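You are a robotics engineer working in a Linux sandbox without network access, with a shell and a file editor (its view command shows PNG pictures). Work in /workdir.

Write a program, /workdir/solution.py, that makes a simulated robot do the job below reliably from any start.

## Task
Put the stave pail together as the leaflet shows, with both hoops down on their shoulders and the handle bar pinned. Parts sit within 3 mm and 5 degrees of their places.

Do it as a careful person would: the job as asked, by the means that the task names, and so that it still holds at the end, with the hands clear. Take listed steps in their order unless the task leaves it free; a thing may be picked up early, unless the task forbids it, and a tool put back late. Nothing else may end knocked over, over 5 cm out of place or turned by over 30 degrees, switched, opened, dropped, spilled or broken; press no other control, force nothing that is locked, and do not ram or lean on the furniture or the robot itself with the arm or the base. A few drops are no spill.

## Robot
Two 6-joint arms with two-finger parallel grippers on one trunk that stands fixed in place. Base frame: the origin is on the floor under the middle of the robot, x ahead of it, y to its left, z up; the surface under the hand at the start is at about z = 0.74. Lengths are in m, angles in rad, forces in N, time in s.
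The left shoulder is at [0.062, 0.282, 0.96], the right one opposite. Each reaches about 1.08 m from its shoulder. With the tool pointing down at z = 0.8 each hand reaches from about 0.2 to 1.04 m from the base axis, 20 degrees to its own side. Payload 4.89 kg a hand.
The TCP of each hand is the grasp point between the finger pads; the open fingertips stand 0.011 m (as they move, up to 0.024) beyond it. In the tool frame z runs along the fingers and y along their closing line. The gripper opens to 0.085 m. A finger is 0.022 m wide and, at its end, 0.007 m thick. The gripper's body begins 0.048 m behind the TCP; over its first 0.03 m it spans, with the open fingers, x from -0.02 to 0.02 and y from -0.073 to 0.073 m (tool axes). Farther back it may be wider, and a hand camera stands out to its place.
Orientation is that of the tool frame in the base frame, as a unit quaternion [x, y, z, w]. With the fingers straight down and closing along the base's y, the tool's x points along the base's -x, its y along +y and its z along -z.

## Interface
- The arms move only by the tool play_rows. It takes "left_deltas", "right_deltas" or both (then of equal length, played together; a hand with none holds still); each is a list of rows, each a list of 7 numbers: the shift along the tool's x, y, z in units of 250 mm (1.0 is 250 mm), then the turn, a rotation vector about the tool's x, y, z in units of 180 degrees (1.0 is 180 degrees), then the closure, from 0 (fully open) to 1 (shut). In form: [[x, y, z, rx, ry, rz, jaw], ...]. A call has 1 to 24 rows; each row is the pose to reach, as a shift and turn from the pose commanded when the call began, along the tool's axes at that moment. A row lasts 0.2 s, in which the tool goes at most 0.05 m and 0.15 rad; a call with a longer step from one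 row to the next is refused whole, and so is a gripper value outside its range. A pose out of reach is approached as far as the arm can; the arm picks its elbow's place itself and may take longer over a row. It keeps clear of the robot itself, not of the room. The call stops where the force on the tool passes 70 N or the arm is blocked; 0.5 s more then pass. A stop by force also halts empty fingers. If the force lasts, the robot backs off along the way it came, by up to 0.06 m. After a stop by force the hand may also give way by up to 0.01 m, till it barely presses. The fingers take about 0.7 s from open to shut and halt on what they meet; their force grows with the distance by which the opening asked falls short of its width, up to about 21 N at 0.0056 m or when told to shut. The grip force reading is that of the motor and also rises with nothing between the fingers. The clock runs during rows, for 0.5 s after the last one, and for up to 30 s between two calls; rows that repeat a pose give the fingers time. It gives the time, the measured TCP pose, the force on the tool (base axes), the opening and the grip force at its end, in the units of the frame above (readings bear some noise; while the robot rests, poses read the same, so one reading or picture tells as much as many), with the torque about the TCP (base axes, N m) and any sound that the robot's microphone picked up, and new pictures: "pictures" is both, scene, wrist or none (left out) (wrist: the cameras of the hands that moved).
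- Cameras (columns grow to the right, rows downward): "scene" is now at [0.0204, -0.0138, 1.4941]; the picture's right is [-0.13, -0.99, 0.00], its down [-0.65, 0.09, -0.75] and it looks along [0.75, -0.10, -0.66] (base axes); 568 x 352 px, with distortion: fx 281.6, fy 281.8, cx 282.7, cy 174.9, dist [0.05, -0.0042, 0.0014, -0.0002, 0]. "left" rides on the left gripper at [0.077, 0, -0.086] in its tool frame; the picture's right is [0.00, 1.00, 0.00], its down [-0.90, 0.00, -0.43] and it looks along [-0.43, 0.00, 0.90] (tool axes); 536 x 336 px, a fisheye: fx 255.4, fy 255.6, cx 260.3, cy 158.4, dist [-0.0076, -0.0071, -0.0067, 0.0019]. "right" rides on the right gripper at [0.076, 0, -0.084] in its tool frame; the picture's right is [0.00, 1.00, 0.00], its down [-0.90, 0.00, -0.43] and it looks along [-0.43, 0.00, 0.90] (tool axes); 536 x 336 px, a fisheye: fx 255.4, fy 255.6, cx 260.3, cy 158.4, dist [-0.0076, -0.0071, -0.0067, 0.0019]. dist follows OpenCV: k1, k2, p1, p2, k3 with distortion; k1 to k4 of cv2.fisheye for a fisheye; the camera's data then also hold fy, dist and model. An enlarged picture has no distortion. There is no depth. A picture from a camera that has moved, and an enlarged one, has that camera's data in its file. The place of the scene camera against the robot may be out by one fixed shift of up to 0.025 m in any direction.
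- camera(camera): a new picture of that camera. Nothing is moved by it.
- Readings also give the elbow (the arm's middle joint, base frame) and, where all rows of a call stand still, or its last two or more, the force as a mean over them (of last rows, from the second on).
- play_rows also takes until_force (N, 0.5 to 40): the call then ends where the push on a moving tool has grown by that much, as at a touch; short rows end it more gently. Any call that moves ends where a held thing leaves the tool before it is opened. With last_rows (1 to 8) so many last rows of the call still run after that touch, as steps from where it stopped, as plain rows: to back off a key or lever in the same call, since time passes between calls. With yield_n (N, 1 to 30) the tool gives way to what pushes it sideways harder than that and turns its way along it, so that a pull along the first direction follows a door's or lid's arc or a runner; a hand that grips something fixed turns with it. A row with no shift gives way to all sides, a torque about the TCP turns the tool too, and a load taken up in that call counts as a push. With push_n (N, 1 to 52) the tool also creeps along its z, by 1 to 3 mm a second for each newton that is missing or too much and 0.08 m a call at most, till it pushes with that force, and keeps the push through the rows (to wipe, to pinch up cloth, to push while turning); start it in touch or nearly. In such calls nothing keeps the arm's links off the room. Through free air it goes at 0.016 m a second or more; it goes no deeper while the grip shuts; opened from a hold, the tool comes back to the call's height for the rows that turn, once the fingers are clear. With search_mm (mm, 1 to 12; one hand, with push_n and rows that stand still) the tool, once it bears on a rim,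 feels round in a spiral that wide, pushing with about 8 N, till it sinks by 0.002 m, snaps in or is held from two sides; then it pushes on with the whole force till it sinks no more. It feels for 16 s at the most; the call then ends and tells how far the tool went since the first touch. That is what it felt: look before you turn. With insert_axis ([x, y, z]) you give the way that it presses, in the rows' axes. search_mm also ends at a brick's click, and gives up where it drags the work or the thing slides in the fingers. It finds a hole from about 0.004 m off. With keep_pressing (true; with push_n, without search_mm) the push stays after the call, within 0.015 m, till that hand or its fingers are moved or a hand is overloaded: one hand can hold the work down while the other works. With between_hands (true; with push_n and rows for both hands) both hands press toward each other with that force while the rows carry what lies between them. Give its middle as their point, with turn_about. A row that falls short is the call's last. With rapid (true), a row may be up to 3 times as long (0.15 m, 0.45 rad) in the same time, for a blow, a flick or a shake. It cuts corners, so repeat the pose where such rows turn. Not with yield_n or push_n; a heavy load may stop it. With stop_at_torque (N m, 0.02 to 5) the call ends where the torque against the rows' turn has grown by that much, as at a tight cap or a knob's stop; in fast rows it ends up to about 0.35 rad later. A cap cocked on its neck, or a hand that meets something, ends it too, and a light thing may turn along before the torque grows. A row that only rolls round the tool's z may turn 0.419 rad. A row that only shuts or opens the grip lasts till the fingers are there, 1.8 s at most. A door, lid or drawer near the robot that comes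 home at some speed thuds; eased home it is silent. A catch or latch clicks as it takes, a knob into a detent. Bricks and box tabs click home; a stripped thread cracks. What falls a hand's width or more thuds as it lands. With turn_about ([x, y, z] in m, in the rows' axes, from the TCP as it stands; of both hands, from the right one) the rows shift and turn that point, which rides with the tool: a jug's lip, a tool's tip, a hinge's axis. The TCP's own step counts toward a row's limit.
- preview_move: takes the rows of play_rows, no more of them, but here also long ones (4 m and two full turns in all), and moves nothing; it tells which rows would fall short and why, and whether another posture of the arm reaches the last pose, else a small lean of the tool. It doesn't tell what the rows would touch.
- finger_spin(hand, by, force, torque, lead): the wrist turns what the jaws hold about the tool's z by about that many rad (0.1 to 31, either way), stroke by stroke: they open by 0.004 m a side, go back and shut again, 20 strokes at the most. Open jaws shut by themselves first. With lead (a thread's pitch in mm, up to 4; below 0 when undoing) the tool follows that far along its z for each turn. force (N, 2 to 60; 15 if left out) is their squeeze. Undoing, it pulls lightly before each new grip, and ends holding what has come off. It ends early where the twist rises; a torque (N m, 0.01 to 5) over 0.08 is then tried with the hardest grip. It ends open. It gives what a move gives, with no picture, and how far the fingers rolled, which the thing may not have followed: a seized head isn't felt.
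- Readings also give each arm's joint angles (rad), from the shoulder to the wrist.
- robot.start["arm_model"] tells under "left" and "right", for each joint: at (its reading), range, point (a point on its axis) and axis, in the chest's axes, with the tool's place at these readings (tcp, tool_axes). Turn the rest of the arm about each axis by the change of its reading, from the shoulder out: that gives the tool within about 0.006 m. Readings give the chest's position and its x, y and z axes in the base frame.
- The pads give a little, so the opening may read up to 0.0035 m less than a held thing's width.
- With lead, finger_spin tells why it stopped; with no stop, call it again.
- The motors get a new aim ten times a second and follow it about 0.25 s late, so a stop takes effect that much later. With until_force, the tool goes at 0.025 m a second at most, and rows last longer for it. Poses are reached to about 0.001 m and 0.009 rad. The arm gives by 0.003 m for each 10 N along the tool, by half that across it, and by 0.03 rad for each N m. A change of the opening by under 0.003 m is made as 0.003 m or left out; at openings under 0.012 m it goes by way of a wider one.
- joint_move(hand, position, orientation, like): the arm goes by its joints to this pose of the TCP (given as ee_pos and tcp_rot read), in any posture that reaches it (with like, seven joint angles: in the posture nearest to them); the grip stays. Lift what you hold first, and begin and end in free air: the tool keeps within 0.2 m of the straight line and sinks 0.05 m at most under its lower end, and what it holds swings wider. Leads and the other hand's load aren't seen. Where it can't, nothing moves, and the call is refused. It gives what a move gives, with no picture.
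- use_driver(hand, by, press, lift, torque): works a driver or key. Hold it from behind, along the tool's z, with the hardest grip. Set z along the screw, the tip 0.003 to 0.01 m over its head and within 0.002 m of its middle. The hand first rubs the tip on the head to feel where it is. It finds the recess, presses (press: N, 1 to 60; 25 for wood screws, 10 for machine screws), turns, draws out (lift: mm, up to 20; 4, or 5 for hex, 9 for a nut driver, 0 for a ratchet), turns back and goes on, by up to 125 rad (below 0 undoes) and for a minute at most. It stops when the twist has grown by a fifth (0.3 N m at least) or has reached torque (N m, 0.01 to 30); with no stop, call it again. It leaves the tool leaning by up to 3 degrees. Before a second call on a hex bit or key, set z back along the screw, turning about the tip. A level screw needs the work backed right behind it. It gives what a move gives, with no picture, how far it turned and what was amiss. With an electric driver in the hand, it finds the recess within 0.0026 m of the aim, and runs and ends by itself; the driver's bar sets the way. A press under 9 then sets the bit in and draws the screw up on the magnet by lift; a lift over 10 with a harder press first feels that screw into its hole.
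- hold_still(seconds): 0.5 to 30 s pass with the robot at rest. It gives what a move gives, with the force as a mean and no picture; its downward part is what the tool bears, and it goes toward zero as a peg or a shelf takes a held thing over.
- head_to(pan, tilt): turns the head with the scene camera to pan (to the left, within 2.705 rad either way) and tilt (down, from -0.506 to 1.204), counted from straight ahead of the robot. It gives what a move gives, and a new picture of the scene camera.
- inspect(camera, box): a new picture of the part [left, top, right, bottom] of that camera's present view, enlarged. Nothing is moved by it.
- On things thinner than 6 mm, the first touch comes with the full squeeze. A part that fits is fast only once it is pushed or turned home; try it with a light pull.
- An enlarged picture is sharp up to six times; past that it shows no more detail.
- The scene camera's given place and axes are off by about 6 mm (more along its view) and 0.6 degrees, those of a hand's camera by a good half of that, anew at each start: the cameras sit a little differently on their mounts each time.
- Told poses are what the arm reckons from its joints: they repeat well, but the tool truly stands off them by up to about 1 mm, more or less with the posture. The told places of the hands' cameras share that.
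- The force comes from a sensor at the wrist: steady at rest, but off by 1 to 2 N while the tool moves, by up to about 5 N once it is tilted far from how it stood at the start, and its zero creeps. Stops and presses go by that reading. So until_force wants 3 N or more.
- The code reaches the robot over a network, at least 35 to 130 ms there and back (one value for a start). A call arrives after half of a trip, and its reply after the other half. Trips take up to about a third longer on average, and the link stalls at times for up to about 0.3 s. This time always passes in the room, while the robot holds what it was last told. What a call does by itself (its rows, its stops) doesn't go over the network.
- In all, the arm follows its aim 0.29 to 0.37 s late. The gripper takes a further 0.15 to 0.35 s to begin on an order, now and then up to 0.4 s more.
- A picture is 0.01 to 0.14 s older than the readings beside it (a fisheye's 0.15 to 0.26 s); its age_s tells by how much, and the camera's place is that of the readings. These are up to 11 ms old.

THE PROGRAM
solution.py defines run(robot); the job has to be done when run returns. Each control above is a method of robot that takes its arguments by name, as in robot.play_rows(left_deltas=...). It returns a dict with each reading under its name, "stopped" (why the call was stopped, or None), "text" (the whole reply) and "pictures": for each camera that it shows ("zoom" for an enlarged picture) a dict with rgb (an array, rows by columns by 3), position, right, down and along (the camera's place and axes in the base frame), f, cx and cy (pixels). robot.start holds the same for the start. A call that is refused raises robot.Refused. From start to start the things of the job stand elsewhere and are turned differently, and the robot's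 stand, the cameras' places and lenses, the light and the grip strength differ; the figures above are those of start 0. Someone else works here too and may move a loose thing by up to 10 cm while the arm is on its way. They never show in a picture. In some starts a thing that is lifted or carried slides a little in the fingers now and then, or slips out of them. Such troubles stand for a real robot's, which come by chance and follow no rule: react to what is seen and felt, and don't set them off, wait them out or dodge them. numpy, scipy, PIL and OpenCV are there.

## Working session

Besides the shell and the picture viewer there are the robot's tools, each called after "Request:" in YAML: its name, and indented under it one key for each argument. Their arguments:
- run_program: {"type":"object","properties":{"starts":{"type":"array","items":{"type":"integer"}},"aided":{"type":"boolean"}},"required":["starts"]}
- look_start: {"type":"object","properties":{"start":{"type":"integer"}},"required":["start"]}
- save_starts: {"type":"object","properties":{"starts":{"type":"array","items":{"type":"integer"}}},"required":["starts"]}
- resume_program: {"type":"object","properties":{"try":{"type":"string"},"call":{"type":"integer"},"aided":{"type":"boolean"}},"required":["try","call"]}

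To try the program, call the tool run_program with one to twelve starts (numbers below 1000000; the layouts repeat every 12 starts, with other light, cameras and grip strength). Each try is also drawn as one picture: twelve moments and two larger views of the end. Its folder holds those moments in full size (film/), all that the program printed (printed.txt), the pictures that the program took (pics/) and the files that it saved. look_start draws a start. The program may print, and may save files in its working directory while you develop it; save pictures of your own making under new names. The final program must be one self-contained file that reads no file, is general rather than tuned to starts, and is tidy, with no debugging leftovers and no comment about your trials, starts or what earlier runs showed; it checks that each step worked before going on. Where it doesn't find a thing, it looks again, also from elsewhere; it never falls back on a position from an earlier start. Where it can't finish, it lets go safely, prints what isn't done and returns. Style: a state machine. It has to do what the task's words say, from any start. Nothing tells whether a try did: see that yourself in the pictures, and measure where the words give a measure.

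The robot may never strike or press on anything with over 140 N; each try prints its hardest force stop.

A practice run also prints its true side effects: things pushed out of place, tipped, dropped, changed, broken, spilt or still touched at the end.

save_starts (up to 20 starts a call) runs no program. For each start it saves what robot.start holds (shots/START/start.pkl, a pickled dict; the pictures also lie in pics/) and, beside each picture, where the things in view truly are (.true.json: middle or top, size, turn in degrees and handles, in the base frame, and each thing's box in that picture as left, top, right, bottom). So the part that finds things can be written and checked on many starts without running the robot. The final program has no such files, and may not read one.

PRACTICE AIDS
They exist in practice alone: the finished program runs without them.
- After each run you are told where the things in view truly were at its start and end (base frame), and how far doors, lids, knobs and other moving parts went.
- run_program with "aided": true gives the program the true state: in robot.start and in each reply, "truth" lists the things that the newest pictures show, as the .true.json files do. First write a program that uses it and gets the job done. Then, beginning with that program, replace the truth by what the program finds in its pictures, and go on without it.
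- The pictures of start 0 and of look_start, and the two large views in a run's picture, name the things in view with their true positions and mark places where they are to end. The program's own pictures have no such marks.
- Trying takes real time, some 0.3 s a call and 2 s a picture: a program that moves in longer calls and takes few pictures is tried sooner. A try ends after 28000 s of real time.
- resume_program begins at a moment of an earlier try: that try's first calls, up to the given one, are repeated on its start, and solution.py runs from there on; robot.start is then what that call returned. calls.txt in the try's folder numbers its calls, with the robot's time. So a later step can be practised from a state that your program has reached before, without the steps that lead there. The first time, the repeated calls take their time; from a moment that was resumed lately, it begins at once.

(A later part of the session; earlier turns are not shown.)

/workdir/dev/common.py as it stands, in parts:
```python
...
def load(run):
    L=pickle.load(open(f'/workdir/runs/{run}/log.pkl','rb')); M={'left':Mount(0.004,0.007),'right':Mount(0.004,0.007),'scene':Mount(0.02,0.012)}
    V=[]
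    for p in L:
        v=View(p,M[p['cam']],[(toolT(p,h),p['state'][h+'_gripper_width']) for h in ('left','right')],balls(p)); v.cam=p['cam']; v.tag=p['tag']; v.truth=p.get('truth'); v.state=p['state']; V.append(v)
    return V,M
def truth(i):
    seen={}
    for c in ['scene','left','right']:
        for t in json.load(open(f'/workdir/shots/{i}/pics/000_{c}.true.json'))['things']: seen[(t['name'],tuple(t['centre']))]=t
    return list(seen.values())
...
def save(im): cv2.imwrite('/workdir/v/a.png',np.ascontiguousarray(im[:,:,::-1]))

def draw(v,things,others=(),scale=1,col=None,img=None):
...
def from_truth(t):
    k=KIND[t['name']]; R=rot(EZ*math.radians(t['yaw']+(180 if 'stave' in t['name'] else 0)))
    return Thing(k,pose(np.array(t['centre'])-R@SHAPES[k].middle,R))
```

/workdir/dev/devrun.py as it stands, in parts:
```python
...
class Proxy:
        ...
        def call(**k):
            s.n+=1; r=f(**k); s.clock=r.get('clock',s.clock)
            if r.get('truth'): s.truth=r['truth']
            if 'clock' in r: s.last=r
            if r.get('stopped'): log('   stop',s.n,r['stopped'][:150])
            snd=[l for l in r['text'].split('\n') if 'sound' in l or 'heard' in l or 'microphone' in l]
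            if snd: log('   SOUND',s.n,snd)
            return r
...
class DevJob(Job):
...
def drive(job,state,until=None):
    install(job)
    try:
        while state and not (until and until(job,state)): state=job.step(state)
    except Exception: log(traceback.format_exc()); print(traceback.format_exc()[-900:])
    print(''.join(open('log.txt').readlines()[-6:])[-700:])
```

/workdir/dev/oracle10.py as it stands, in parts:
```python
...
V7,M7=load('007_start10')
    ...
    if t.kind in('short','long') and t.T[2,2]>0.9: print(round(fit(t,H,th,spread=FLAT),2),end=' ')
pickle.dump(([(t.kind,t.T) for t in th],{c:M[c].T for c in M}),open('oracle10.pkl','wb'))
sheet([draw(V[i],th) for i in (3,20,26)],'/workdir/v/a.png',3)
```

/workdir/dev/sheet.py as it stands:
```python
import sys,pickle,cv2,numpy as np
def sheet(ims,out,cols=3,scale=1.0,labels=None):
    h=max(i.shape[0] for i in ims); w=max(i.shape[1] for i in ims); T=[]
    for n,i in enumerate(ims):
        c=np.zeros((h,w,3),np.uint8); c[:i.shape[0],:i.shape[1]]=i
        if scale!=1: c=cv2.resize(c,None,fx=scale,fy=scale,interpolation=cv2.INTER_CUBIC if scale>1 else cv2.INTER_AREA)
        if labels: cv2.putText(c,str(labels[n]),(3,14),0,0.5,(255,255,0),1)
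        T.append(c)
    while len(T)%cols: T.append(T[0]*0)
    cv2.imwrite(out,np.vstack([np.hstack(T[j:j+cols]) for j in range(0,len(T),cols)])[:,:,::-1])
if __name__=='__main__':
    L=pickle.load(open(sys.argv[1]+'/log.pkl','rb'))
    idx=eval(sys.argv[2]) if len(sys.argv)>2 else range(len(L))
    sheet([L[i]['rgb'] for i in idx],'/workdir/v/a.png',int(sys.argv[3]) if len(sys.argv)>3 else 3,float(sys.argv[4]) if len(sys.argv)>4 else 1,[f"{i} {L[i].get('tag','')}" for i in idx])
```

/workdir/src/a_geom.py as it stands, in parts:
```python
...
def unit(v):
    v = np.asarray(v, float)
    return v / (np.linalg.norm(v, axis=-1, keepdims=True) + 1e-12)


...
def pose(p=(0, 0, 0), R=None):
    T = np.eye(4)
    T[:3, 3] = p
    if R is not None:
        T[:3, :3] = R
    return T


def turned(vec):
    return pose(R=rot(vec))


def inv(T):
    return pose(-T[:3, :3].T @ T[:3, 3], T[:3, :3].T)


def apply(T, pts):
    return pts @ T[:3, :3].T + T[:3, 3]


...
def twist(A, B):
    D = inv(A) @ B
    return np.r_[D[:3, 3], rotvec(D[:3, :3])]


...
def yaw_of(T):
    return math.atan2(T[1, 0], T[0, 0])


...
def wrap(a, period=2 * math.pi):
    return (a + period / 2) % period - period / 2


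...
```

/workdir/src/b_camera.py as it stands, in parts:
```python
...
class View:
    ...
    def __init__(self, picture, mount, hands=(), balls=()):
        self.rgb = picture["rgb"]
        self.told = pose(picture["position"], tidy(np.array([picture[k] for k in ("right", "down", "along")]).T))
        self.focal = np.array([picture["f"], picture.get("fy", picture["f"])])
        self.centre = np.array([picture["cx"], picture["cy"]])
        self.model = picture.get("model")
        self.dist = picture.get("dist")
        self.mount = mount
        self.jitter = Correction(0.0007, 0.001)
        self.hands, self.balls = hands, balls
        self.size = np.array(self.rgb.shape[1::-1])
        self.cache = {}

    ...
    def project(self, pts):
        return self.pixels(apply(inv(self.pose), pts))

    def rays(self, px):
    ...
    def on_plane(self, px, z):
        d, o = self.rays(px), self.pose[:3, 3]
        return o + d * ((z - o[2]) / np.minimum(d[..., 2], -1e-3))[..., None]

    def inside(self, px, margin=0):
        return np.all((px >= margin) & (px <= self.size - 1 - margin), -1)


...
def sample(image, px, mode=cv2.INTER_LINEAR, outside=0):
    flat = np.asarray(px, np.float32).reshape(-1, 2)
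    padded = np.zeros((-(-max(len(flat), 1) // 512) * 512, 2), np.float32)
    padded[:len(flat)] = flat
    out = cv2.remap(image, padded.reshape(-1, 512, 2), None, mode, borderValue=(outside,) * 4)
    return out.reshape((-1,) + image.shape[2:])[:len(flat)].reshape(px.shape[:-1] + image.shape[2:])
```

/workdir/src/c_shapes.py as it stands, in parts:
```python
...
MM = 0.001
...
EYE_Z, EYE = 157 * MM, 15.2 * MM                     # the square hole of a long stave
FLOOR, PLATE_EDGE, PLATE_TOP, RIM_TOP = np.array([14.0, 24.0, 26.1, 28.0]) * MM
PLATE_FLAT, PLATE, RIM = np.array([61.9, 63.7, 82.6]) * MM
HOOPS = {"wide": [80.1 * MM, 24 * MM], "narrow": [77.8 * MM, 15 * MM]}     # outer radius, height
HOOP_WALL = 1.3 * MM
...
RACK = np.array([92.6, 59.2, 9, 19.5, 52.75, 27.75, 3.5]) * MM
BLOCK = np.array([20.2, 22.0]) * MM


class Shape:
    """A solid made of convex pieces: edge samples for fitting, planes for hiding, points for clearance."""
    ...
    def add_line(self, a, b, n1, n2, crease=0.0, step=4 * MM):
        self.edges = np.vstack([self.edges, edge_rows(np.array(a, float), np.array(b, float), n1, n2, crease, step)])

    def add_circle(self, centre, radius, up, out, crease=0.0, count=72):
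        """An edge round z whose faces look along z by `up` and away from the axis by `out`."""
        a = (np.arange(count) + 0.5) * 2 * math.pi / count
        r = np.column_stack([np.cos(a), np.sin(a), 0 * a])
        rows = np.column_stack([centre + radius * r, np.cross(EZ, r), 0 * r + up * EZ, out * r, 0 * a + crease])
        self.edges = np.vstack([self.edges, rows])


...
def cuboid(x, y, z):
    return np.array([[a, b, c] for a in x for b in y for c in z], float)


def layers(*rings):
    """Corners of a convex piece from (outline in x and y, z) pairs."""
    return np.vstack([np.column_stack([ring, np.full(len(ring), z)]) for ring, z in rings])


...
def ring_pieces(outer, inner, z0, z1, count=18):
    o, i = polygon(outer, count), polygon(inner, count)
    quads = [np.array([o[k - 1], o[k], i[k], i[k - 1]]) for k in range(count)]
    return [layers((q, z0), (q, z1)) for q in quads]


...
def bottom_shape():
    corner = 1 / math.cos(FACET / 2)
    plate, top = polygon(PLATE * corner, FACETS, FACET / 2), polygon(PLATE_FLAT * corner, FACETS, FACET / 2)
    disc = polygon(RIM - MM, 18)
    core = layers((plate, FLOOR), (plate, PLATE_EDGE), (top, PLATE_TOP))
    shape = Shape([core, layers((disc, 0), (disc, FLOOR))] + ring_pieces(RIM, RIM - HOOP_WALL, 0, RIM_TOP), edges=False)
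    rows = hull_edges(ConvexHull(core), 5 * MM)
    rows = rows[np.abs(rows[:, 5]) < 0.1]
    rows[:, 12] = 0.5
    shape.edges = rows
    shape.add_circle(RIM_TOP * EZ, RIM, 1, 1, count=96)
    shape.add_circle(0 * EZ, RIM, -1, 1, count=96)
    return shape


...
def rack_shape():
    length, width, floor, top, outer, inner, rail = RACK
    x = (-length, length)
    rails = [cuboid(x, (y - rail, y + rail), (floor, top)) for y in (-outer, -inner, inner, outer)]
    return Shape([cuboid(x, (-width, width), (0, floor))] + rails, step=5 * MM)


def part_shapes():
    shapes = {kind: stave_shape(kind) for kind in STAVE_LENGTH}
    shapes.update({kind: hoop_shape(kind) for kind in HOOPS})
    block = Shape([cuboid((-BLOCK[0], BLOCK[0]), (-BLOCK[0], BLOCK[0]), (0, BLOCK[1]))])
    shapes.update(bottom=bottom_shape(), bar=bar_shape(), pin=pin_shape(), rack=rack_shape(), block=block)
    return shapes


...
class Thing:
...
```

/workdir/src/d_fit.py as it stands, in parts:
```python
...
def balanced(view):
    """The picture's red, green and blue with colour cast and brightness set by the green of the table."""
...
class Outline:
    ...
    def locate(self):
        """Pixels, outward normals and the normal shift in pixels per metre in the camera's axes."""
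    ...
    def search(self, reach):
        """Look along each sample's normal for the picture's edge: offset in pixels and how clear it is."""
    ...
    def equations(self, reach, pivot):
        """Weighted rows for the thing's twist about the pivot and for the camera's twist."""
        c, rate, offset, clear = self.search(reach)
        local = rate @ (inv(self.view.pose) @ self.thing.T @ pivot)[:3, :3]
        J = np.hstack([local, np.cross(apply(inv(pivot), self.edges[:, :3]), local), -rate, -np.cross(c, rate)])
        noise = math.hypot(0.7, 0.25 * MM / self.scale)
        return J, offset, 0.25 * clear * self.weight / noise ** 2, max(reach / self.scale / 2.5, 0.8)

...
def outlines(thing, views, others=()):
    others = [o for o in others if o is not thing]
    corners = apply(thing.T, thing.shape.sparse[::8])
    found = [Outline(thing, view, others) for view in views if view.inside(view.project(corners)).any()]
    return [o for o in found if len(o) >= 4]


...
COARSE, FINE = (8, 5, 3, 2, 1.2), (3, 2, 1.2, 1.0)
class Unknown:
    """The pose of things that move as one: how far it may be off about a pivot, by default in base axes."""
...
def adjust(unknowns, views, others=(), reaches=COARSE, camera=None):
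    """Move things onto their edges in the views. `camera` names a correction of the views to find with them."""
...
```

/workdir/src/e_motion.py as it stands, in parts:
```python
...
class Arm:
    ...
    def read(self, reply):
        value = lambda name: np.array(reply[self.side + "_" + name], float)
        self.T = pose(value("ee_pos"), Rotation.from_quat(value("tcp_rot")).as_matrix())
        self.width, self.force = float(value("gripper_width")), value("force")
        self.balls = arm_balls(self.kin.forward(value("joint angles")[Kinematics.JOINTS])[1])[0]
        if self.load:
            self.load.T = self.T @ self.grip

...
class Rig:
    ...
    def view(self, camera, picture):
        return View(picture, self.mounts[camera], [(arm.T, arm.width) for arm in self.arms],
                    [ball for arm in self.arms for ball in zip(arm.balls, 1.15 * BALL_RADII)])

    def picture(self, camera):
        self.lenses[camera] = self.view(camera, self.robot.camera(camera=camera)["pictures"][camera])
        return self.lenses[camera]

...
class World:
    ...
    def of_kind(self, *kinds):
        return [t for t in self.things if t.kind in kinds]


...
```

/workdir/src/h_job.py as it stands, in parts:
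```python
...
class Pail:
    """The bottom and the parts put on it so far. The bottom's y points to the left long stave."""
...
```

View /workdir/v/a.png

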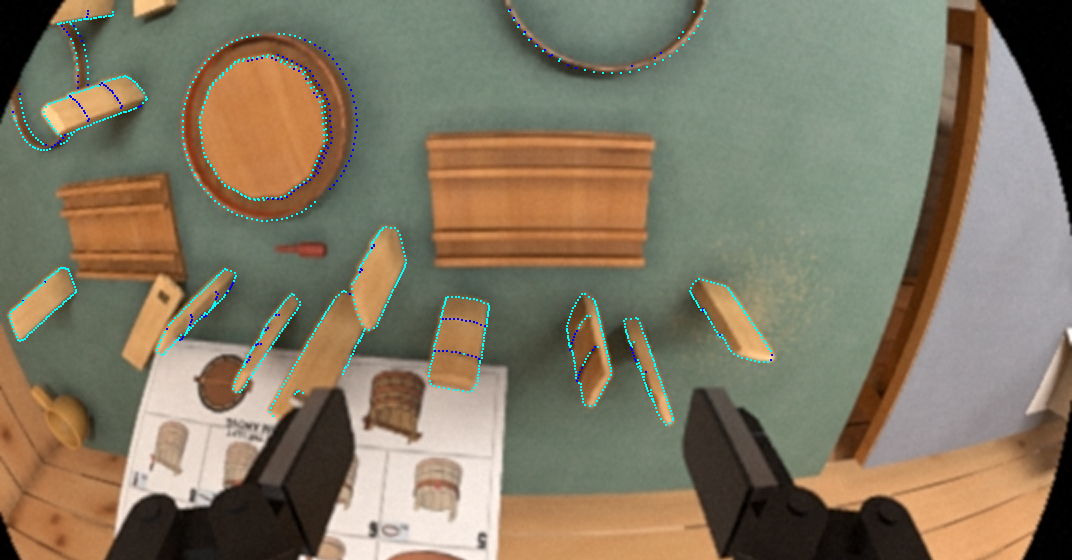

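```bash
cd /workdir/dev && cat > t3.py <<'E'
from common import *
V,M=load('007_start10')
R=[]
for f,z in zip(V[0::2],V[1::2]):
    if f.cam!='left': continue
    v,u=np.indices(z.rgb.shape[:2]); px=np.stack([u,v],-1).astype(float)
    P=z.pose[:3,3]+z.rays(px); q=f.project(P); w=sample(f.rgb,q,cv2.INTER_CUBIC)
    s=z.focal[0]/f.focal[0]
    a=cv2.GaussianBlur(cv2.cvtColor(z.rgb,cv2.COLOR_RGB2GRAY),(0,0),0.9*s); b=cv2.cvtColor(w,cv2.COLOR_RGB2GRAY)
    pts=cv2.goodFeaturesToTrack(a,60,0.05,25,blockSize=15)
    p2,st,err=cv2.calcOpticalFlowPyrLK(a,b,pts,None,winSize=(41,41))
    p1=pts[:,0]; p2=p2[:,0]; ok=(st[:,0]==1)&z.inside(p1,25)
    q1=sample(q.astype(np.float32),p1[ok]); q2=sample(q.astype(np.float32),p2[ok]); R.append(np.hstack([q1,q2-q1]))
R=np.vstack(R); c=f.centre; r=np.linalg.norm(R[:,:2]-c,axis=1); rad=(R[:,2:]*unit(R[:,:2]-c)).sum(1)
for a in range(0,180,15):
    m=(r>=a)&(r<a+15)
    if m.sum(): print(a,m.sum(),np.median(rad[m]).round(2),np.median(R[m,2:],0))
print(z.centre,z.focal,z.size,z.model,z.dist)
E
python3 t3.py
```

```text
0 12 0.37 [-0.456  -0.3467]
15 21 0.52 [-0.3684 -0.4384]
30 20 0.12 [-0.1652 -0.7788]
45 21 0.22 [-0.5379 -0.2126]
60 29 0.41 [-0.2685 -0.3736]
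75 34 0.11 [-0.2714 -0.1673]
90 40 -0.07 [-0.4521 -0.2618]
105 28 0.12 [-0.4339 -0.3377]
120 34 0.02 [-0.3207  0.0608]
135 14 0.1 [-2.1445  0.2743]
150 9 0.24 [ 0.5573 -0.3804]
[265.4 493. ] [666.1 666.1] [536 536] None None
```

```bash
cd /workdir && python3 - <<'E'
s=open('src/d_fit.py').read()
s=s.replace('''        local = rate @ (inv(self.view.pose) @ self.thing.T @ pivot)[:3, :3]
        J = np.hstack([local, np.cross(apply(inv(pivot), self.edges[:, :3]), local), -rate, -np.cross(c, rate)])''','''        seen = inv(self.view.pose) @ pivot
        local = rate @ seen[:3, :3]
        J = np.hstack([local, np.cross(apply(inv(seen), c), local), -rate, -np.cross(c, rate)])''')
open('src/d_fit.py','w').write(s)
s=open('src/b_camera.py').read()
s=s.replace('''np.array([picture["cx"], picture["cy"]])''','''np.array([picture["cx"], picture["cy"]]) - 0.5''')
open('src/b_camera.py','w').write(s)
E
cd dev && cat > t3.py <<'E'
from common import *
import matplotlib
E
cat > t3.py <<'E'
from common import *
R=[]
for i in (10,2,5,8):
    V,M=load(f'006_start{i}')
    th=[from_truth(t) for t in truth(i) if t['tilt']==0]
    H=V[:-1]
    s=adjust([Unknown([t],(0.0005,0.0005,0.0005,0.003,0.003,0.01)) for t in th],H,reaches=(8,5,3,2,1.5),camera='mount')
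    print(np.round(s,2)); print({c:(twist(np.eye(4),M[c].T)*1000).round(1) for c in ('left','right')})
    for t in th:
        for o in outlines(t,H,th):
            c,rate,off,clear=o.search(4*o.scale); _,px,n,_=o.locate(); k=(clear>0.8)&o.rim
            R.append(np.column_stack([px-o.view.centre,n,off,0*off+(t.kind in('short','long'))])[k])
R=np.vstack(R); np.save('res.npy',R)
for sel,name in ((R[:,5]==1,'staves'),(R[:,5]==0,'round')):
  for ax,rng in ((0,range(-260,260,20)),(1,range(-160,120,20))):
    print(name,'uv'[ax],end=': ')
    for a in rng:
        m=sel&(R[:,ax]>=a)&(R[:,ax]<a+20)
        p=m&(R[:,2+ax]>0.8); q=m&(R[:,2+ax]<-0.8)
        if p.sum()>10 and q.sum()>10: print(f'{a}:{(np.median(R[p,4])-np.median(R[q,4]))/2:.1f}/{(np.median(R[p,4])+np.median(R[q,4]))/2:.1f}',end=' ')
    print()
E
python3 t3.py
```

```text
[0.74 0.77 0.81 0.77 0.79 0.83 0.86 0.91 0.76 0.84 0.79 0.8  0.76 0.7  0.77]
{'left': array([ 2.1,  2.4, -2.4, -2.1, -8.5,  1.9]), 'right': array([ 1.3,  0.3,  2.6,  0.1,  1.8, -6. ])}
[0.7  0.86 0.75 0.79 0.72 0.8  0.78 0.8  0.77 0.73 0.69 0.59 0.73 0.67 0.77]
{'left': array([ 1.4, -0.6, -0.8, -1. , -0.6, -4.6]), 'right': array([ 2.6,  0.5,  0.9,  4.6, -3.4,  2.9])}
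[0.72 0.79 0.75 0.69 0.67 0.75 0.77 0.76 0.76 0.81 0.84 0.75 0.7  0.81]
{'left': array([ 4.7,  0.2, -0.1, -1.9, -1.2,  3.6]), 'right': array([ 1.2, -2. , -4.3,  0.8, -1.2, -5.1])}
[0.71 0.78 0.69 0.82 0.75 0.79 0.76 0.76 0.74 0.8  0.79 0.77 0.69 0.74]
{'left': array([ 1.2,  0.4, -6. ,  3.8, -2.1, -6.2]), 'right': array([ 3.7, -2.9,  7.2,  4.5, -3.6,  3.2])}
staves u: -260:0.0/-0.1 -240:-0.1/-0.1 -220:0.0/-0.1 -200:-0.1/0.0 -180:-0.1/-0.1 -160:-0.1/-0.0 -140:-0.1/0.0 -120:-0.1/0.1 -100:-0.1/0.0 -80:-0.1/-0.0 -60:-0.0/0.0 -40:-0.0/0.1 -20:-0.1/0.1 0:-0.1/0.0 20:0.0/0.0 40:0.1/0.0 60:0.0/0.0 80:0.1/0.1 100:0.0/0.1 120:0.1/-0.0 140:0.1/0.0 160:0.3/0.0 180:0.2/-0.0 200:0.1/0.0 220:0.1/0.0 240:0.1/-0.1 
staves v: -160:0.1/0.0 -140:0.1/0.0 -120:0.0/-0.0 -100:0.1/0.0 -80:0.0/0.0 -60:0.0/0.0 -40:0.1/-0.0 -20:0.0/-0.0 0:0.0/-0.0 20:0.0/-0.1 40:-0.0/0.1 60:0.1/-0.1 80:0.1/-0.1 100:0.1/0.1 
round u: -260:0.2/0.2 -240:0.1/-0.0 -220:0.0/-0.0 -200:0.0/-0.0 -180:-0.0/-0.3 -160:-0.1/-0.3 -140:-0.7/-0.6 -120:-0.4/-0.3 -100:-0.4/-0.3 -80:-0.0/-0.0 -60:-0.4/-0.3 -40:-0.5/-0.1 -20:0.1/-0.1 0:-0.1/-0.3 20:0.2/-0.1 40:0.3/-0.5 60:0.3/-0.3 80:0.3/-0.4 100:0.4/-0.3 120:0.2/-0.3 140:-0.0/-0.2 160:0.1/-0.2 180:0.0/-0.2 200:0.1/-0.2 220:0.2/-0.1 240:-0.0/0.0 
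round v: -160:-0.0/-0.3 -140:0.1/-0.5 -120:0.4/-0.2 -100:0.4/-0.3 -80:0.1/-0.1 -60:0.3/-0.3 -40:0.2/-0.2 -20:0.7/-0.6 0:-0.0/-0.2 20:-0.3/-0.1 40:-0.1/-0.1 60:0.3/-0.6 80:0.3/-0.6 100:0.1/-0.2 
```

```bash
cd /workdir/dev && python3 - <<'E'
s=open('oracle10.py').read()
s=s.replace("H=V[:-1]\n","""H=V[:-1]
adjust([Unknown([t],(0.002,0.002,0.0005,0.003,0.003,0.02)) for t in th],H+[v for v in V7 if 'full' not in v.tag and not setattr(v,'mount',M[v.cam])],camera='mount')
print({c:(twist(np.eye(4),M[c].T)*1000).round(1) for c in M})
""")
s=s.replace("pickle.dump(([","""print(np.round(adjust([Unknown([t],(1e-5,)*6) for t in th],V[-1:],reaches=(30,20,12,8,5,4),camera='mount'),2),(twist(np.eye(4),M['scene'].T)*1000).round(1))
pickle.dump(([""")
open('oracle10.py','w').write(s)
E
python3 oracle10.py
cat > ../solution.py <<'E'
import sys
sys.path.insert(0,'/workdir/dev')
from devrun import *
def run(robot):
    job=DevJob(Proxy(robot))
    K,MT=pickle.load(open('/workdir/dev/oracle10.pkl','rb'))
    for c in MT: job.rig.mounts[c].T=MT[c]
    w=job.world; w.things=[Thing(k,T) for k,T in K]; w.table=np.array([[0.45,-0.62],[1.15,0.68]])
    w.things.append(Thing('leaflet',pose([0.96,0.0,0.74]),Shape([layers((cuboid((0,0.15),(-0.17,0.2),(0,))[:,:2],0),(cuboid((0.06,0.08),(-0.17,0.2),(0,))[:,:2],0.29))],step=0.008,edges=False)))
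    b=w.of_kind('bottom')[0]; b.T=b.T@turned(EZ*(wrap(yaw_of(b.T),FACET)-yaw_of(b.T))); job.pail=Pail(b)
    for c in('left','right','scene'): balanced(job.rig.lenses[c])
    drive(job,job.choose)
E
```

```text
['bottom', 'short', 'short', 'short', 'short', 'short', 'short', 'short', 'short', 'long', 'short', 'short', 'wide', 'narrow', 'bar', 'rack', 'block', 'pin']
{'left': array([ 1.5,  2.8, -2.7, -1.2, -7.3,  1.8]), 'right': array([ 0.9, -0. ,  2.4, -0.4,  2.3, -5.8]), 'scene': array([0., 0., 0., 0., 0., 0.])}
[(np.float64(0.83), 135, -1), (np.float64(0.83), 120, -1), (np.float64(0.67), 135, 1), (np.float64(0.67), 120, 1), (np.float64(0.61), 315, -1), (np.float64(0.61), 300, -1), (np.float64(0.49), 315, 1), (np.float64(0.49), 300, 1)]
[[ 0.757  -0.0769 -0.6488  0.9501]
 [ 0.6526  0.042   0.7565 -0.2625]
 [-0.0309 -0.9962  0.082   0.7552]
 [ 0.      0.      0.      1.    ]] [ 0.8917 -0.1949  0.7546]
[array([0.7712, 0.256 , 0.7399])]
0.7846686743462205 [ 0.7728 -0.2095  0.7402]
0.79 0.81 0.8 0.8 0.86 0.85 0.9 0.76 0.85 0.79 0.79 [0.74 0.79 0.57 0.79 0.68 0.83 0.56 0.8  0.72 0.71 0.7  0.84 0.84 0.85 0.72 0.82 0.7  0.81 0.83 0.64] [10.4  4.1  4.9  6.  -3.4  1.9]
```

Request:
run_program:
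  starts: [10]
  aided: true

```text
start 10: the program ran to its end; ended at 41 s after 29 calls; force stops 0; side effects: none; picture: runs/011_start10/film.png
truly, at the start (base frame, m): pail bottom middle [0.689, 0.017, 0.754], turned -92.0 degrees; short stave middle [0.515, -0.171, 0.8], turned 173.0 degrees; short stave middle [0.846, -0.074, 0.8], turned 134.0 degrees; short stave middle [0.626, -0.144, 0.8], turned -139.0 degrees; long stave middle [0.891, -0.195, 0.755], turned -139.0 degrees; short stave middle [0.878, -0.003, 0.8], turned -44.0 degrees; short stave middle [0.831, -0.351, 0.8], turned -1.0 degrees; short stave middle [0.908, 0.351, 0.8], turned 24.0 degrees; short stave middle [0.858, 0.421, 0.8], turned 76.0 degrees; short stave middle [0.883, 0.294, 0.8], turned -20.0 degrees; long stave middle [0.874, 0.073, 0.829], turned 54.0 degrees; short stave middle [0.875, 0.186, 0.8], turned -102.0 degrees; short stave middle [0.813, 0.122, 0.8], turned 8.0 degrees; wide hoop middle [0.579, 0.304, 0.752], turned -4.0 degrees; narrow hoop middle [0.578, -0.296, 0.747], turned 176.0 degrees; handle bar middle [0.527, 0.04, 0.747], turned -112.0 degrees
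truly, at the end (base frame, m): pail bottom middle [0.689, 0.017, 0.754], turned -92.0 degrees; short stave middle [0.515, -0.171, 0.8], turned 173.0 degrees; short stave middle [0.846, -0.074, 0.8], turned 134.0 degrees; short stave middle [0.626, -0.144, 0.8], turned -139.0 degrees; long stave middle [0.891, -0.195, 0.755], turned -139.0 degrees; short stave middle [0.878, -0.003, 0.8], turned -44.0 degrees; short stave middle [0.831, -0.351, 0.8], turned -1.0 degrees; short stave middle [0.908, 0.351, 0.8], turned 24.0 degrees; short stave middle [0.858, 0.421, 0.8], turned 76.0 degrees; short stave middle [0.883, 0.294, 0.8], turned -20.0 degrees; long stave middle [0.687, -0.056, 0.843], turned -2.0 degrees; short stave middle [0.875, 0.186, 0.8], turned -102.0 degrees; short stave middle [0.813, 0.122, 0.8], turned 8.0 degrees; wide hoop middle [0.579, 0.304, 0.752], turned -4.0 degrees; narrow hoop middle [0.578, -0.296, 0.747], turned 176.0 degrees; handle bar middle [0.527, 0.04, 0.747], turned -112.0 degrees
Traceback (most recent call last):
  File "/workdir/dev/devrun.py", line 63, in drive
    while state and not (until and until(job,state)): state=job.step(state)
                                                            ~~~~~~~~^^^^^^^
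  File "/workdir/dev/devrun.py", line 55, in step
    return state()
  File "/workdir/src/h_job.py", line 185, in pick
    self.grasp(arm, thing, grasp, T)
    ~~~~~~~~~~^^^^^^^^^^^^^^^^^^^^^^
  File "/workdir/src/h_job.py", line 147, in grasp
    raise Trouble(f"the fingers met something on the way to the {thing.kind} part")
e_motion.Trouble: the fingers met something on the way to the long part

    self.grasp(arm, thing, grasp, T)
    ~~~~~~~~~~^^^^^^^^^^^^^^^^^^^^^^
  File "/workdir/src/h_job.py", line 147, in grasp
    raise Trouble(f"the fingers met something on the way to the {thing.kind} part")
e_motion.Trouble: the fingers met something on the way to the long part
```

```bash
cd /workdir && grep -v "^  File\|^    " runs/011_start10/log.txt; cat > dev/show.py <<'E'
"""show.py RUN call[,call..] [height]: redo logged adjusts and draw them"""
import sys; sys.path.insert(0,'/workdir/dev')
from devrun import *
from common import draw,save
def panel(run,n,H=420,redo=True):
    unknowns,views,others,a,k=pickle.load(open(f'/workdir/runs/{run}/adj_{n:04d}.pkl','rb'))
    if redo: d_fit.adjust(unknowns,views,others,*a,**k)
    th=[t for u in unknowns for t in u.things]; ims=[]
    for v in views:
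        im=draw(v,th,others,scale=2); ims.append(cv2.resize(im,(im.shape[1]*H//im.shape[0],H),interpolation=cv2.INTER_AREA))
    im=np.hstack(ims); cv2.putText(im,str(n),(3,14),0,0.5,(255,255,0),1); return im
def grid(ims,W=1700):
    rows=[[]]
    for im in ims:
        if sum(i.shape[1] for i in rows[-1])+im.shape[1]>W and rows[-1]: rows.append([])
        rows[-1].append(im)
    rows=[np.hstack(r) for r in rows]; w=max(r.shape[1] for r in rows)
    return np.vstack([np.pad(r,((0,0),(0,w-r.shape[1]),(0,0))) for r in rows])
if __name__=='__main__':
    H=int(sys.argv[3]) if len(sys.argv)>3 else 420
    save(grid([panel(sys.argv[1],int(n),H) for n in sys.argv[2].split(',')]))
E
ls runs/011_start10/*.pkl; python3 dev/show.py 011_start10 $(ls runs/011_start10/adj_* | sed 's/.*adj_0*//;s/.pkl//' | paste -sd,) 380
```

```text
[0] t=0 cpu=0 choose 
[0] t=0 cpu=1 pick left long [0.875 0.074 0.829] final=True cost=1.1 along=[ 0.  0. -1.] open=30
   adj 4 2 views long [  0.    0.3   0.2   0.4  -1.6 -10.6] s=0.90 v=231
   adj 11 2 views long [-0.4  0.3  0.3  3.8 -1.9  5.5] s=0.89 v=183
[11] t=14 cpu=1 carry 
   adj 14 2 views long [  1.    0.1  -0.6  -2.    1.  -11.5] s=0.77 v=196 | bottom [-0.4  0.3  0.  -0.2  0.4 -1.8] s=0.70 v=435
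[14] t=18 cpu=1 set_stave slot 6
   adj 17 2 views long [ 0.1  0.1  0.3 -0.4  0.2 -0.4] s=0.79 v=198 | bottom [ 0.1 -0.1 -0.  -0.3  0.4  0.5] s=0.72 v=426
   stop 18 stopped in row 7 (left hand): the force on the tool changed by as much as was asked; the commanded pose now lies on the row's line, as far along as th
   adj 22 2 views long [-0.2  0.2  0.  -2.2 -6.9 -2.2] s=0.82 v=217 | bottom [ 0.   0.1 -0.1 -0.3  0.6  1.8] s=0.72 v=434
[22] t=26 cpu=2 choose 
[22] t=26 cpu=3 pick right long [ 0.892 -0.195  0.755] final=False cost=5.3 along=[ 0.    0.97 -0.26] open=60
   adj 26 2 views long [ 0.8 -0.7 -0.2 -9.4  5.5 -2.1] s=0.89 v=247
   stop 29 stopped in row 5 (right hand): the force on the tool changed by as much as was asked; the commanded pose now lies on the row's line, as far along as t
Traceback (most recent call last):
e_motion.Trouble: the fingers met something on the way to the long part

runs/011_start10/adj_0004.pkl
runs/011_start10/adj_0011.pkl
runs/011_start10/adj_0014.pkl
runs/011_start10/adj_0017.pkl
runs/011_start10/adj_0022.pkl
runs/011_start10/adj_0026.pkl
runs/011_start10/ck_0000.pkl
runs/011_start10/ck_0011.pkl
runs/011_start10/ck_0014.pkl
runs/011_start10/ck_0022.pkl
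```

View /workdir/v/a.png

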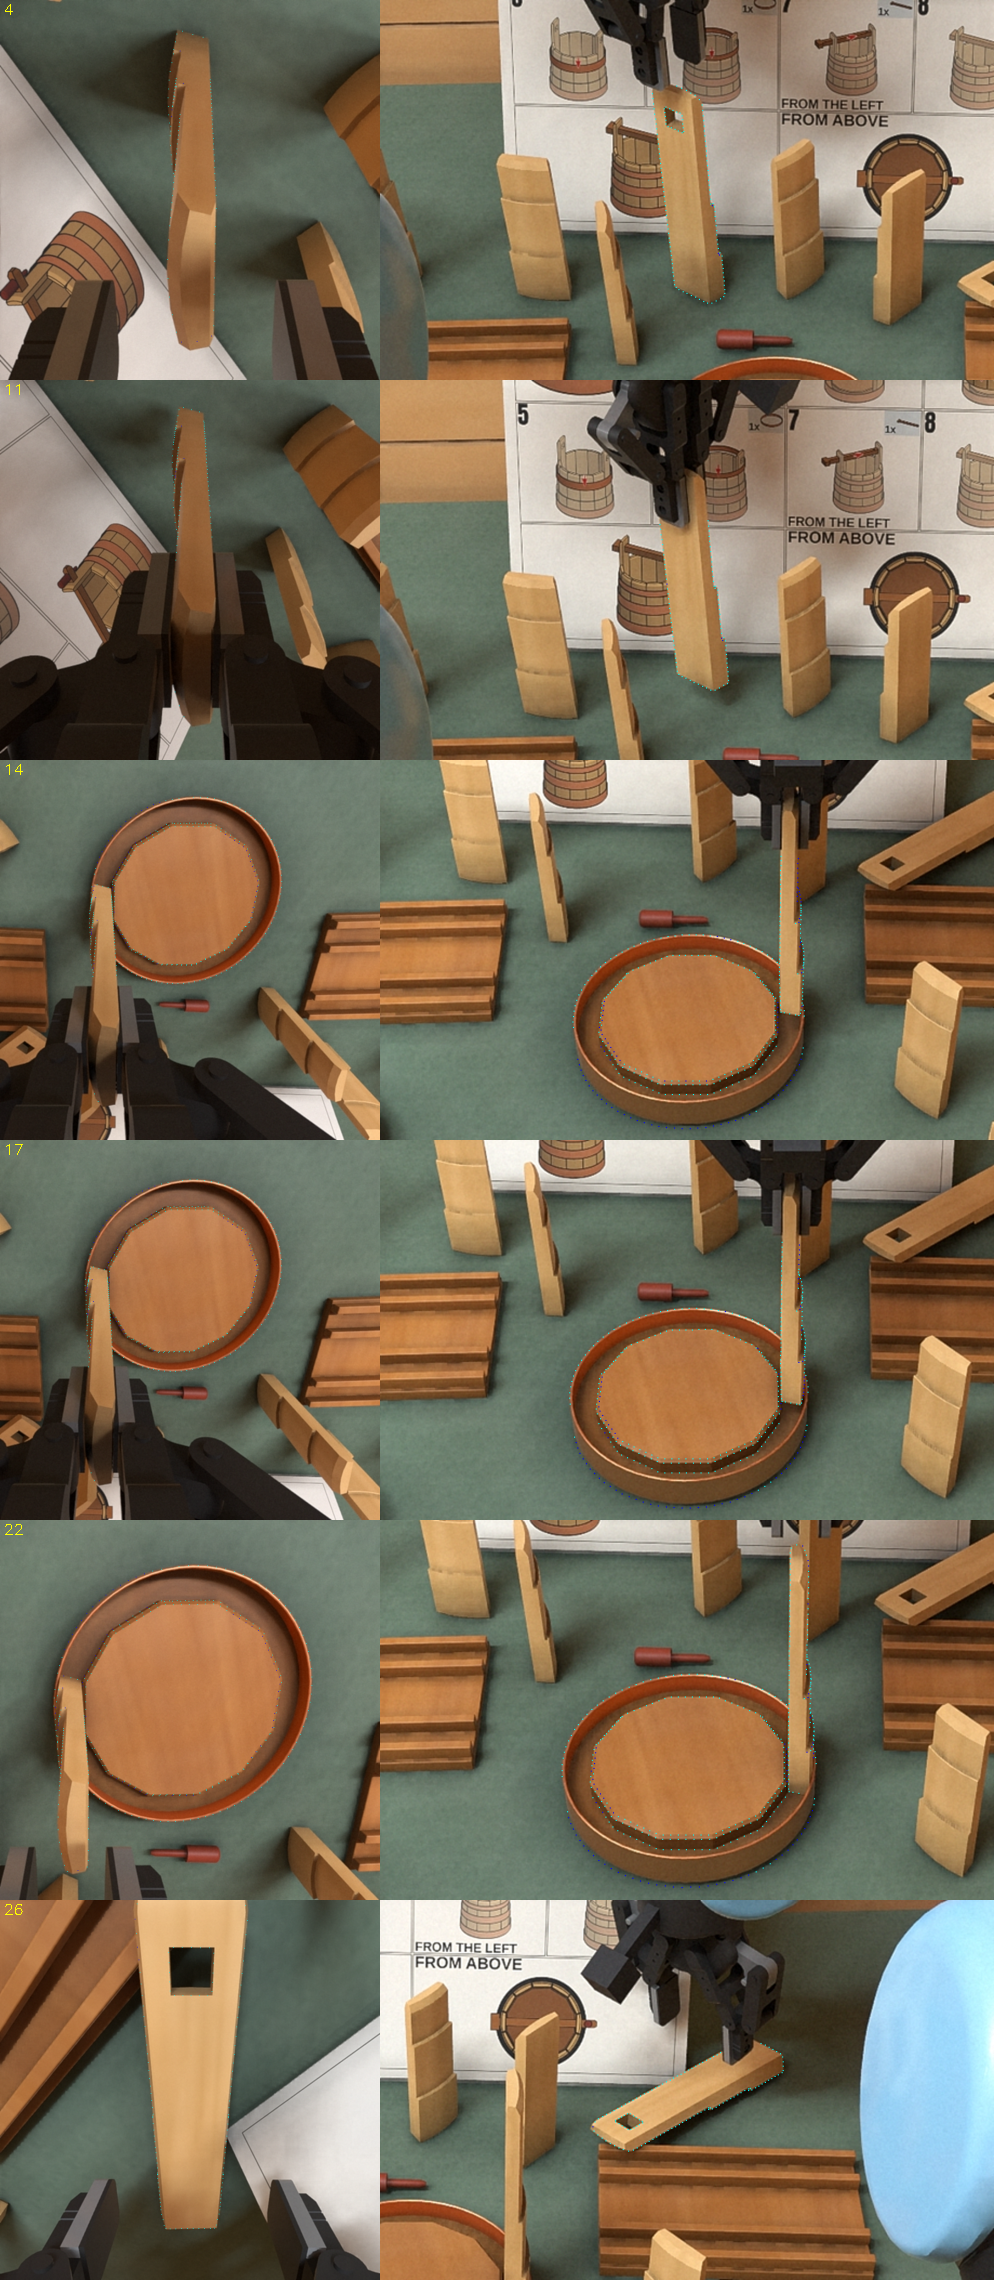

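```bash
cd /workdir/dev && cat > t3.py <<'E'
from common import *
V,M=load('006_start10')
K,MT=pickle.load(open('oracle10.pkl','rb'))
for c in M: M[c].T=MT[c]
V7,M7=load('007_start10')
for c in M7: M7[c].T=MT[c]
w=[v for v in V7 if v.tag=='wide'][1]; n=[v for v in V7 if v.tag=='narrow'][1]; b=[v for v in V7 if v.tag=='bottom'][1]
th=[Thing(k,T) for k,T in K]
ims=[]
for v,k in((w,'wide'),(n,'narrow'),(b,'bottom')):
    t=[x for x in th if x.kind==k]; im=draw(v,t,scale=4); px=v.project(t[0].skin); u=px[:,0].max(); vv=px[px[:,0].argmax(),1]
    x0=int(u*4)-330; y0=int(vv*4)-200
    ims.append(np.ascontiguousarray(im[y0:y0+400,x0:x0+400]))
sheet(ims+[V[i].rgb for i in (6,18,25)],'/workdir/v/a.png',3)
E
python3 t3.py
```

```text
(no output)
```

View /workdir/v/a.png

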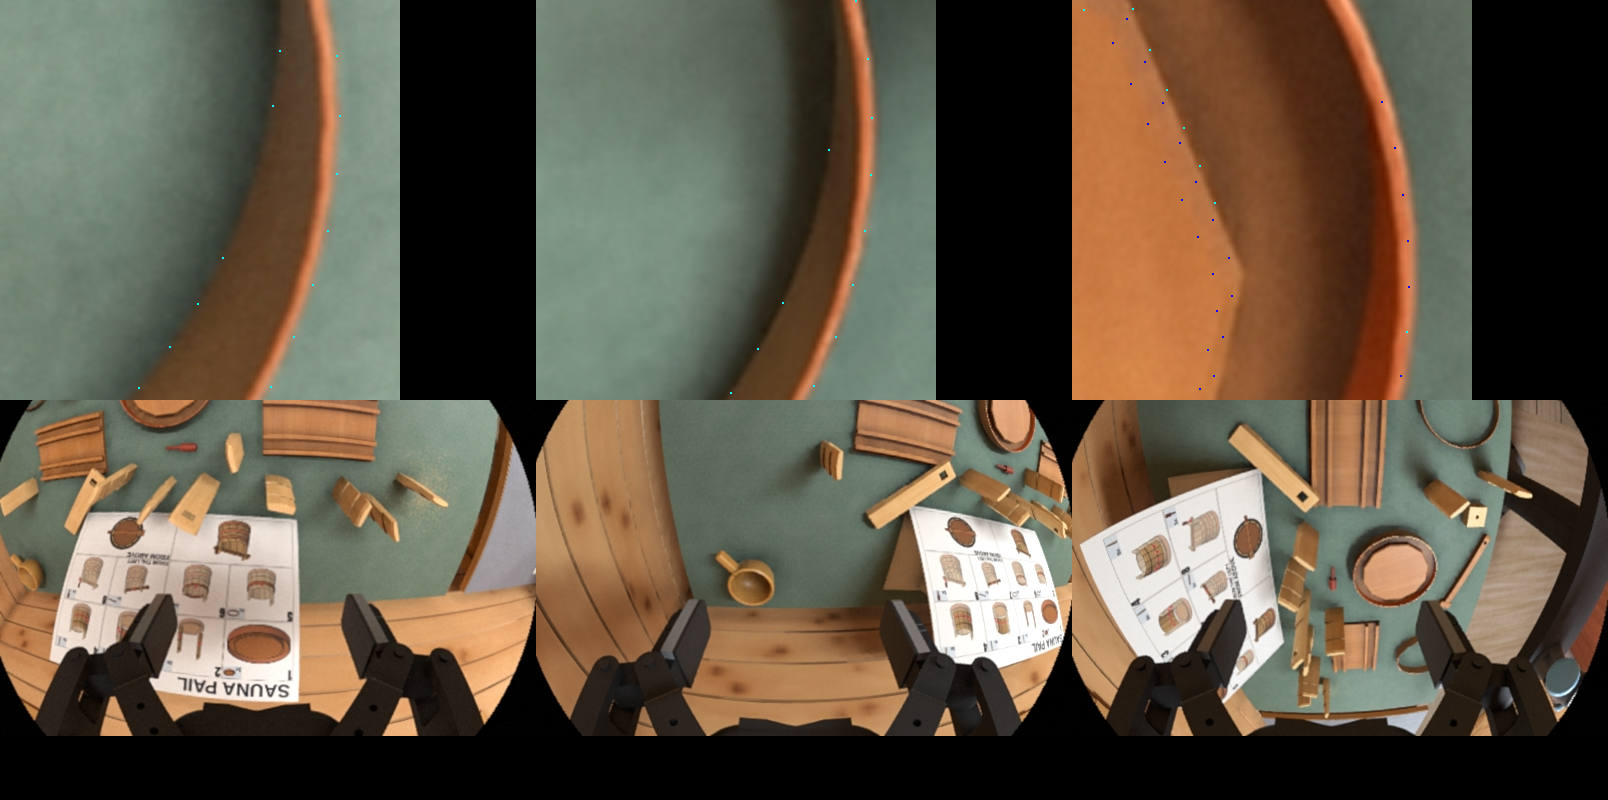

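```bash
cd /workdir/dev && cat > regress.py <<'E'
from common import *
def regress(cases,key,dirs,reach=2.5e-3):
    """cases: (thing,views,others). key(edges)->family array rows; dirs(edges)->(n,k,3) local directions"""
    rows={}
    for t,views,oth in cases:
        for o in outlines(t,views,oth):
            c,rate,off,clear=o.search(reach); loc=rate@(inv(o.view.pose)@t.T)[:3,:3]
            J=np.einsum('nkj,nj->nk',dirs(o.edges),loc)*o.scale
            for f,j,y,w in zip(map(tuple,key(o.edges)),J,off*o.scale*1000,clear): rows.setdefault(f,[]).append(np.r_[j,y,w])
    for f in sorted(rows):
        R=np.array(rows[f]); J,y,w0=R[:,:-2],R[:,-2],R[:,-1]; d=np.zeros(J.shape[1])
        if len(R)<15: continue
        for b in (2,1,0.6,0.4,0.4):
            w=w0/(1+((y-J@d)/b)**2)**2; H=(J.T*w)@J+0.5*np.eye(len(d)); d=np.linalg.solve(H,(J.T*w)@y)
        print('  ',np.array(f),len(R),'d',d.round(2),'+-',np.sqrt(np.diag(np.linalg.inv(H))).round(2),'inl',(w.sum()/len(R)).round(2))
if __name__=='__main__':
    K,MT=pickle.load(open('oracle10.pkl','rb')); V7,M7=load('007_start10')
    for c in M7: M7[c].T=MT[c]
    th=[Thing(k,T) for k,T in K]; Z=[v for v in V7 if 'full' not in v.tag]
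    import devrun
    extra=[]
    for n in (14,17,22): extra+=pickle.load(open(f'../runs/011_start10/adj_{n:04d}.pkl','rb'))[1]
    for k in('wide','narrow','bottom'):
        t=[x for x in th if x.kind==k][0]; vs=[v for v in Z if v.tag==k]+(extra if k=='bottom' else [])
        print(k,adjust([Unknown([t],(0.002,0.002,0.0001,0.001,0.001,0.03))],vs,th,FINE,'jitter'))
        def key(e):
            r=np.hypot(e[:,0],e[:,1]); return np.column_stack([np.where(r>0.07,(r*1000).round(1),0),(e[:,2]*1000).round(1)])
        regress([(t,vs,th)],key,lambda e:np.stack([unit(e[:,:3]*[1,1,0]),0*e[:,:3]+EZ],1),3.5e-3)
E
python3 regress.py
cat > t3.py <<'E'
from common import *
V,M=load('006_start10')
K,MT=pickle.load(open('oracle10.pkl','rb'))
for c in M: M[c].T=MT[c]
def tri(*obs):
    A=np.zeros((3,3)); b=np.zeros(3)
    for i,px in obs:
        d=V[i].rays(np.array(px,float)); P=np.eye(3)-np.outer(d,d); A+=P; b+=P@V[i].pose[:3,3]
    return np.linalg.solve(A,b)
print('bottom right',tri((6,(87,112)),(18,(377,105)),(25,(185,68))))
print('top right',tri((6,(50,260)),(25,(10,143)),(26,(319,80))))
print('top left',tri((6,(299,301)),(26,(225,79))))
print('bottom left',V[6].on_plane(np.array([297.,119]),0.742))
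print('back right',V[18].on_plane(np.array([348.,189]),0.74),V[25].on_plane(np.array([96.,77]),0.74))
E
python3 t3.py
```

```text
wide [np.float64(0.9438635929706152)]
   [78.8  0. ] 146 d [-0.07  0.18] +- [0.2  0.39] inl 0.9
   [78.8 24. ] 51 d [-0.07 -0.44] +- [0.2  0.77] inl 0.81
   [80.1  0. ] 47 d [-0.03  0.11] +- [0.24 0.96] inl 0.9
   [80.1 24. ] 241 d [-0.03 -0.08] +- [0.12 0.28] inl 0.73
narrow [np.float64(0.9028443656068464)]
   [76.5  0. ] 138 d [-0.16  0.22] +- [0.23 0.5 ] inl 0.82
   [76.5 15. ] 50 d [-0.11 -0.52] +- [0.15 0.68] inl 0.8
   [77.8  0. ] 47 d [-0.32 -0.48] +- [0.18 0.76] inl 0.7
   [77.8 15. ] 241 d [-0.11 -0.16] +- [0.13 0.35] inl 0.78
bottom [np.float64(0.7793414174038735)]
   [ 0. 14.] 357 d [-0.31 -0.36] +- [0.12 0.28] inl 0.4
   [ 0. 24.] 1141 d [ 0.08 -0.02] +- [0.03 0.1 ] inl 0.67
   [ 0.  26.1] 1260 d [-0.01  0.3 ] +- [0.04 0.1 ] inl 0.54
   [82.6  0. ] 339 d [-0.2   3.95] +- [0.09 0.27] inl 0.58
   [82.6 28. ] 1100 d [ 0.03 -0.24] +- [0.06 0.15] inl 0.68
bottom right [ 0.9146 -0.1927  0.7545]
top right [ 1.0658 -0.2085  1.0029]
top left [1.092  0.2134 1.0046]
bottom left [0.9478 0.2259 0.742 ]
back right [ 1.1114 -0.2049  0.74  ] [ 1.1093 -0.2106  0.74  ]
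```

```bash
cd /workdir && python3 - <<'E'
s=open('src/c_shapes.py').read()
s=s.replace("FLOOR, PLATE_EDGE, PLATE_TOP, RIM_TOP = np.array([14.0, 24.0, 26.1, 28.0]) * MM","RIM_FOOT, FLOOR, PLATE_EDGE, PLATE_TOP, RIM_TOP = np.array([4.0, 14.0, 24.0, 26.3, 27.9]) * MM")
s=s.replace("shape.add_circle(0 * EZ, RIM, -1, 1, count=96)","shape.add_circle(RIM_FOOT * EZ, RIM, -1, 1, count=96)")
s=s.replace("layers((disc, 0), (disc, FLOOR))] + ring_pieces(RIM, RIM - HOOP_WALL, 0, RIM_TOP), edges=False)","layers((0.9 * disc, 0), (disc, RIM_FOOT), (disc, FLOOR))]\n                  + ring_pieces(RIM, RIM - HOOP_WALL, RIM_FOOT, RIM_TOP), edges=False)")
s=s.replace('"narrow": [77.8 * MM','"narrow": [77.7 * MM')
s=s.replace('''def part_shapes():''','''def leaflet_shape():
    """x from the front edge to the back; only the printed sheet has edges."""
    width, depth, height, foot = LEAFLET
    corners = [np.array([x, y, z]) for x, z in ((0, 0.003), (depth, height)) for y in (-width / 2, width / 2)]
    shape = Shape([corners + [c + [0.004, 0, -0.003] for c in corners] + list(cuboid((foot,), (-width / 2, width / 2), (0,)))],
                  step=7 * MM, edges=False)
    face = unit([-height, 0, depth])
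    for i, j in ((0, 1), (1, 3), (3, 2), (2, 0)):
        shape.add_line(corners[i], corners[j], face, -face - np.cross(face, unit(corners[j] - corners[i])) * 0.1, 1.0, 8 * MM)
    return shape


def part_shapes():''')
s=s.replace("BLOCK = np.array([20.2, 22.0]) * MM","BLOCK = np.array([20.2, 22.0]) * MM\nLEAFLET = np.array([420, 148.5, 261, 200]) * MM")
s=s.replace("rack=rack_shape(), block=block)","rack=rack_shape(), block=block,\n                  leaflet=leaflet_shape())")
open('src/c_shapes.py','w').write(s)
E
cd dev && cat > t3.py <<'E'
from regress import *
V,M=load('006_start10')
K,MT=pickle.load(open('oracle10.pkl','rb'))
for c in M: M[c].T=MT[c]
th=[Thing(k,T) for k,T in K if k!='leaflet']
t=Thing('leaflet',pose([0.93,0.014,0.74],rot(EZ*-0.07)))
print(fit(t,V,th,(20,12,8,5,3,2),FLAT),t.T[:3,3],yaw_of(t.T))
regress([(t,V,th)],lambda e:np.column_stack([e[:,3:6].round(1)]),lambda e:np.stack([0*e[:,:3]+EX,0*e[:,:3]+EY,0*e[:,:3]+EZ],1),8e-3)
pickle.dump(([(t.kind,t.T) for t in th+[t]],MT),open('oracle10.pkl','wb'))
E
python3 t3.py; cd ..; sed -i '/Thing(.leaflet/d' solution.py
```

```text
0.42948798553713674 [0.9338 0.0142 0.7448] -0.07570524887274911
   [-0.5  0.  -0.9] 456 d [-0.31 -0.59  0.18] +- [0.72 0.1  1.23] inl 0.23
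   [ 0. -1.  0.] 260 d [ 1.46 -0.   -0.44] +- [0.96 1.41 0.46] inl 0.39
   [0. 1. 0.] 754 d [-2.02 -0.   -1.01] +- [0.42 1.41 0.93] inl 0.02
   [0.5 0.  0.9] 392 d [-0.74  1.29  0.43] +- [0.74 0.12 1.23] inl 0.2
```

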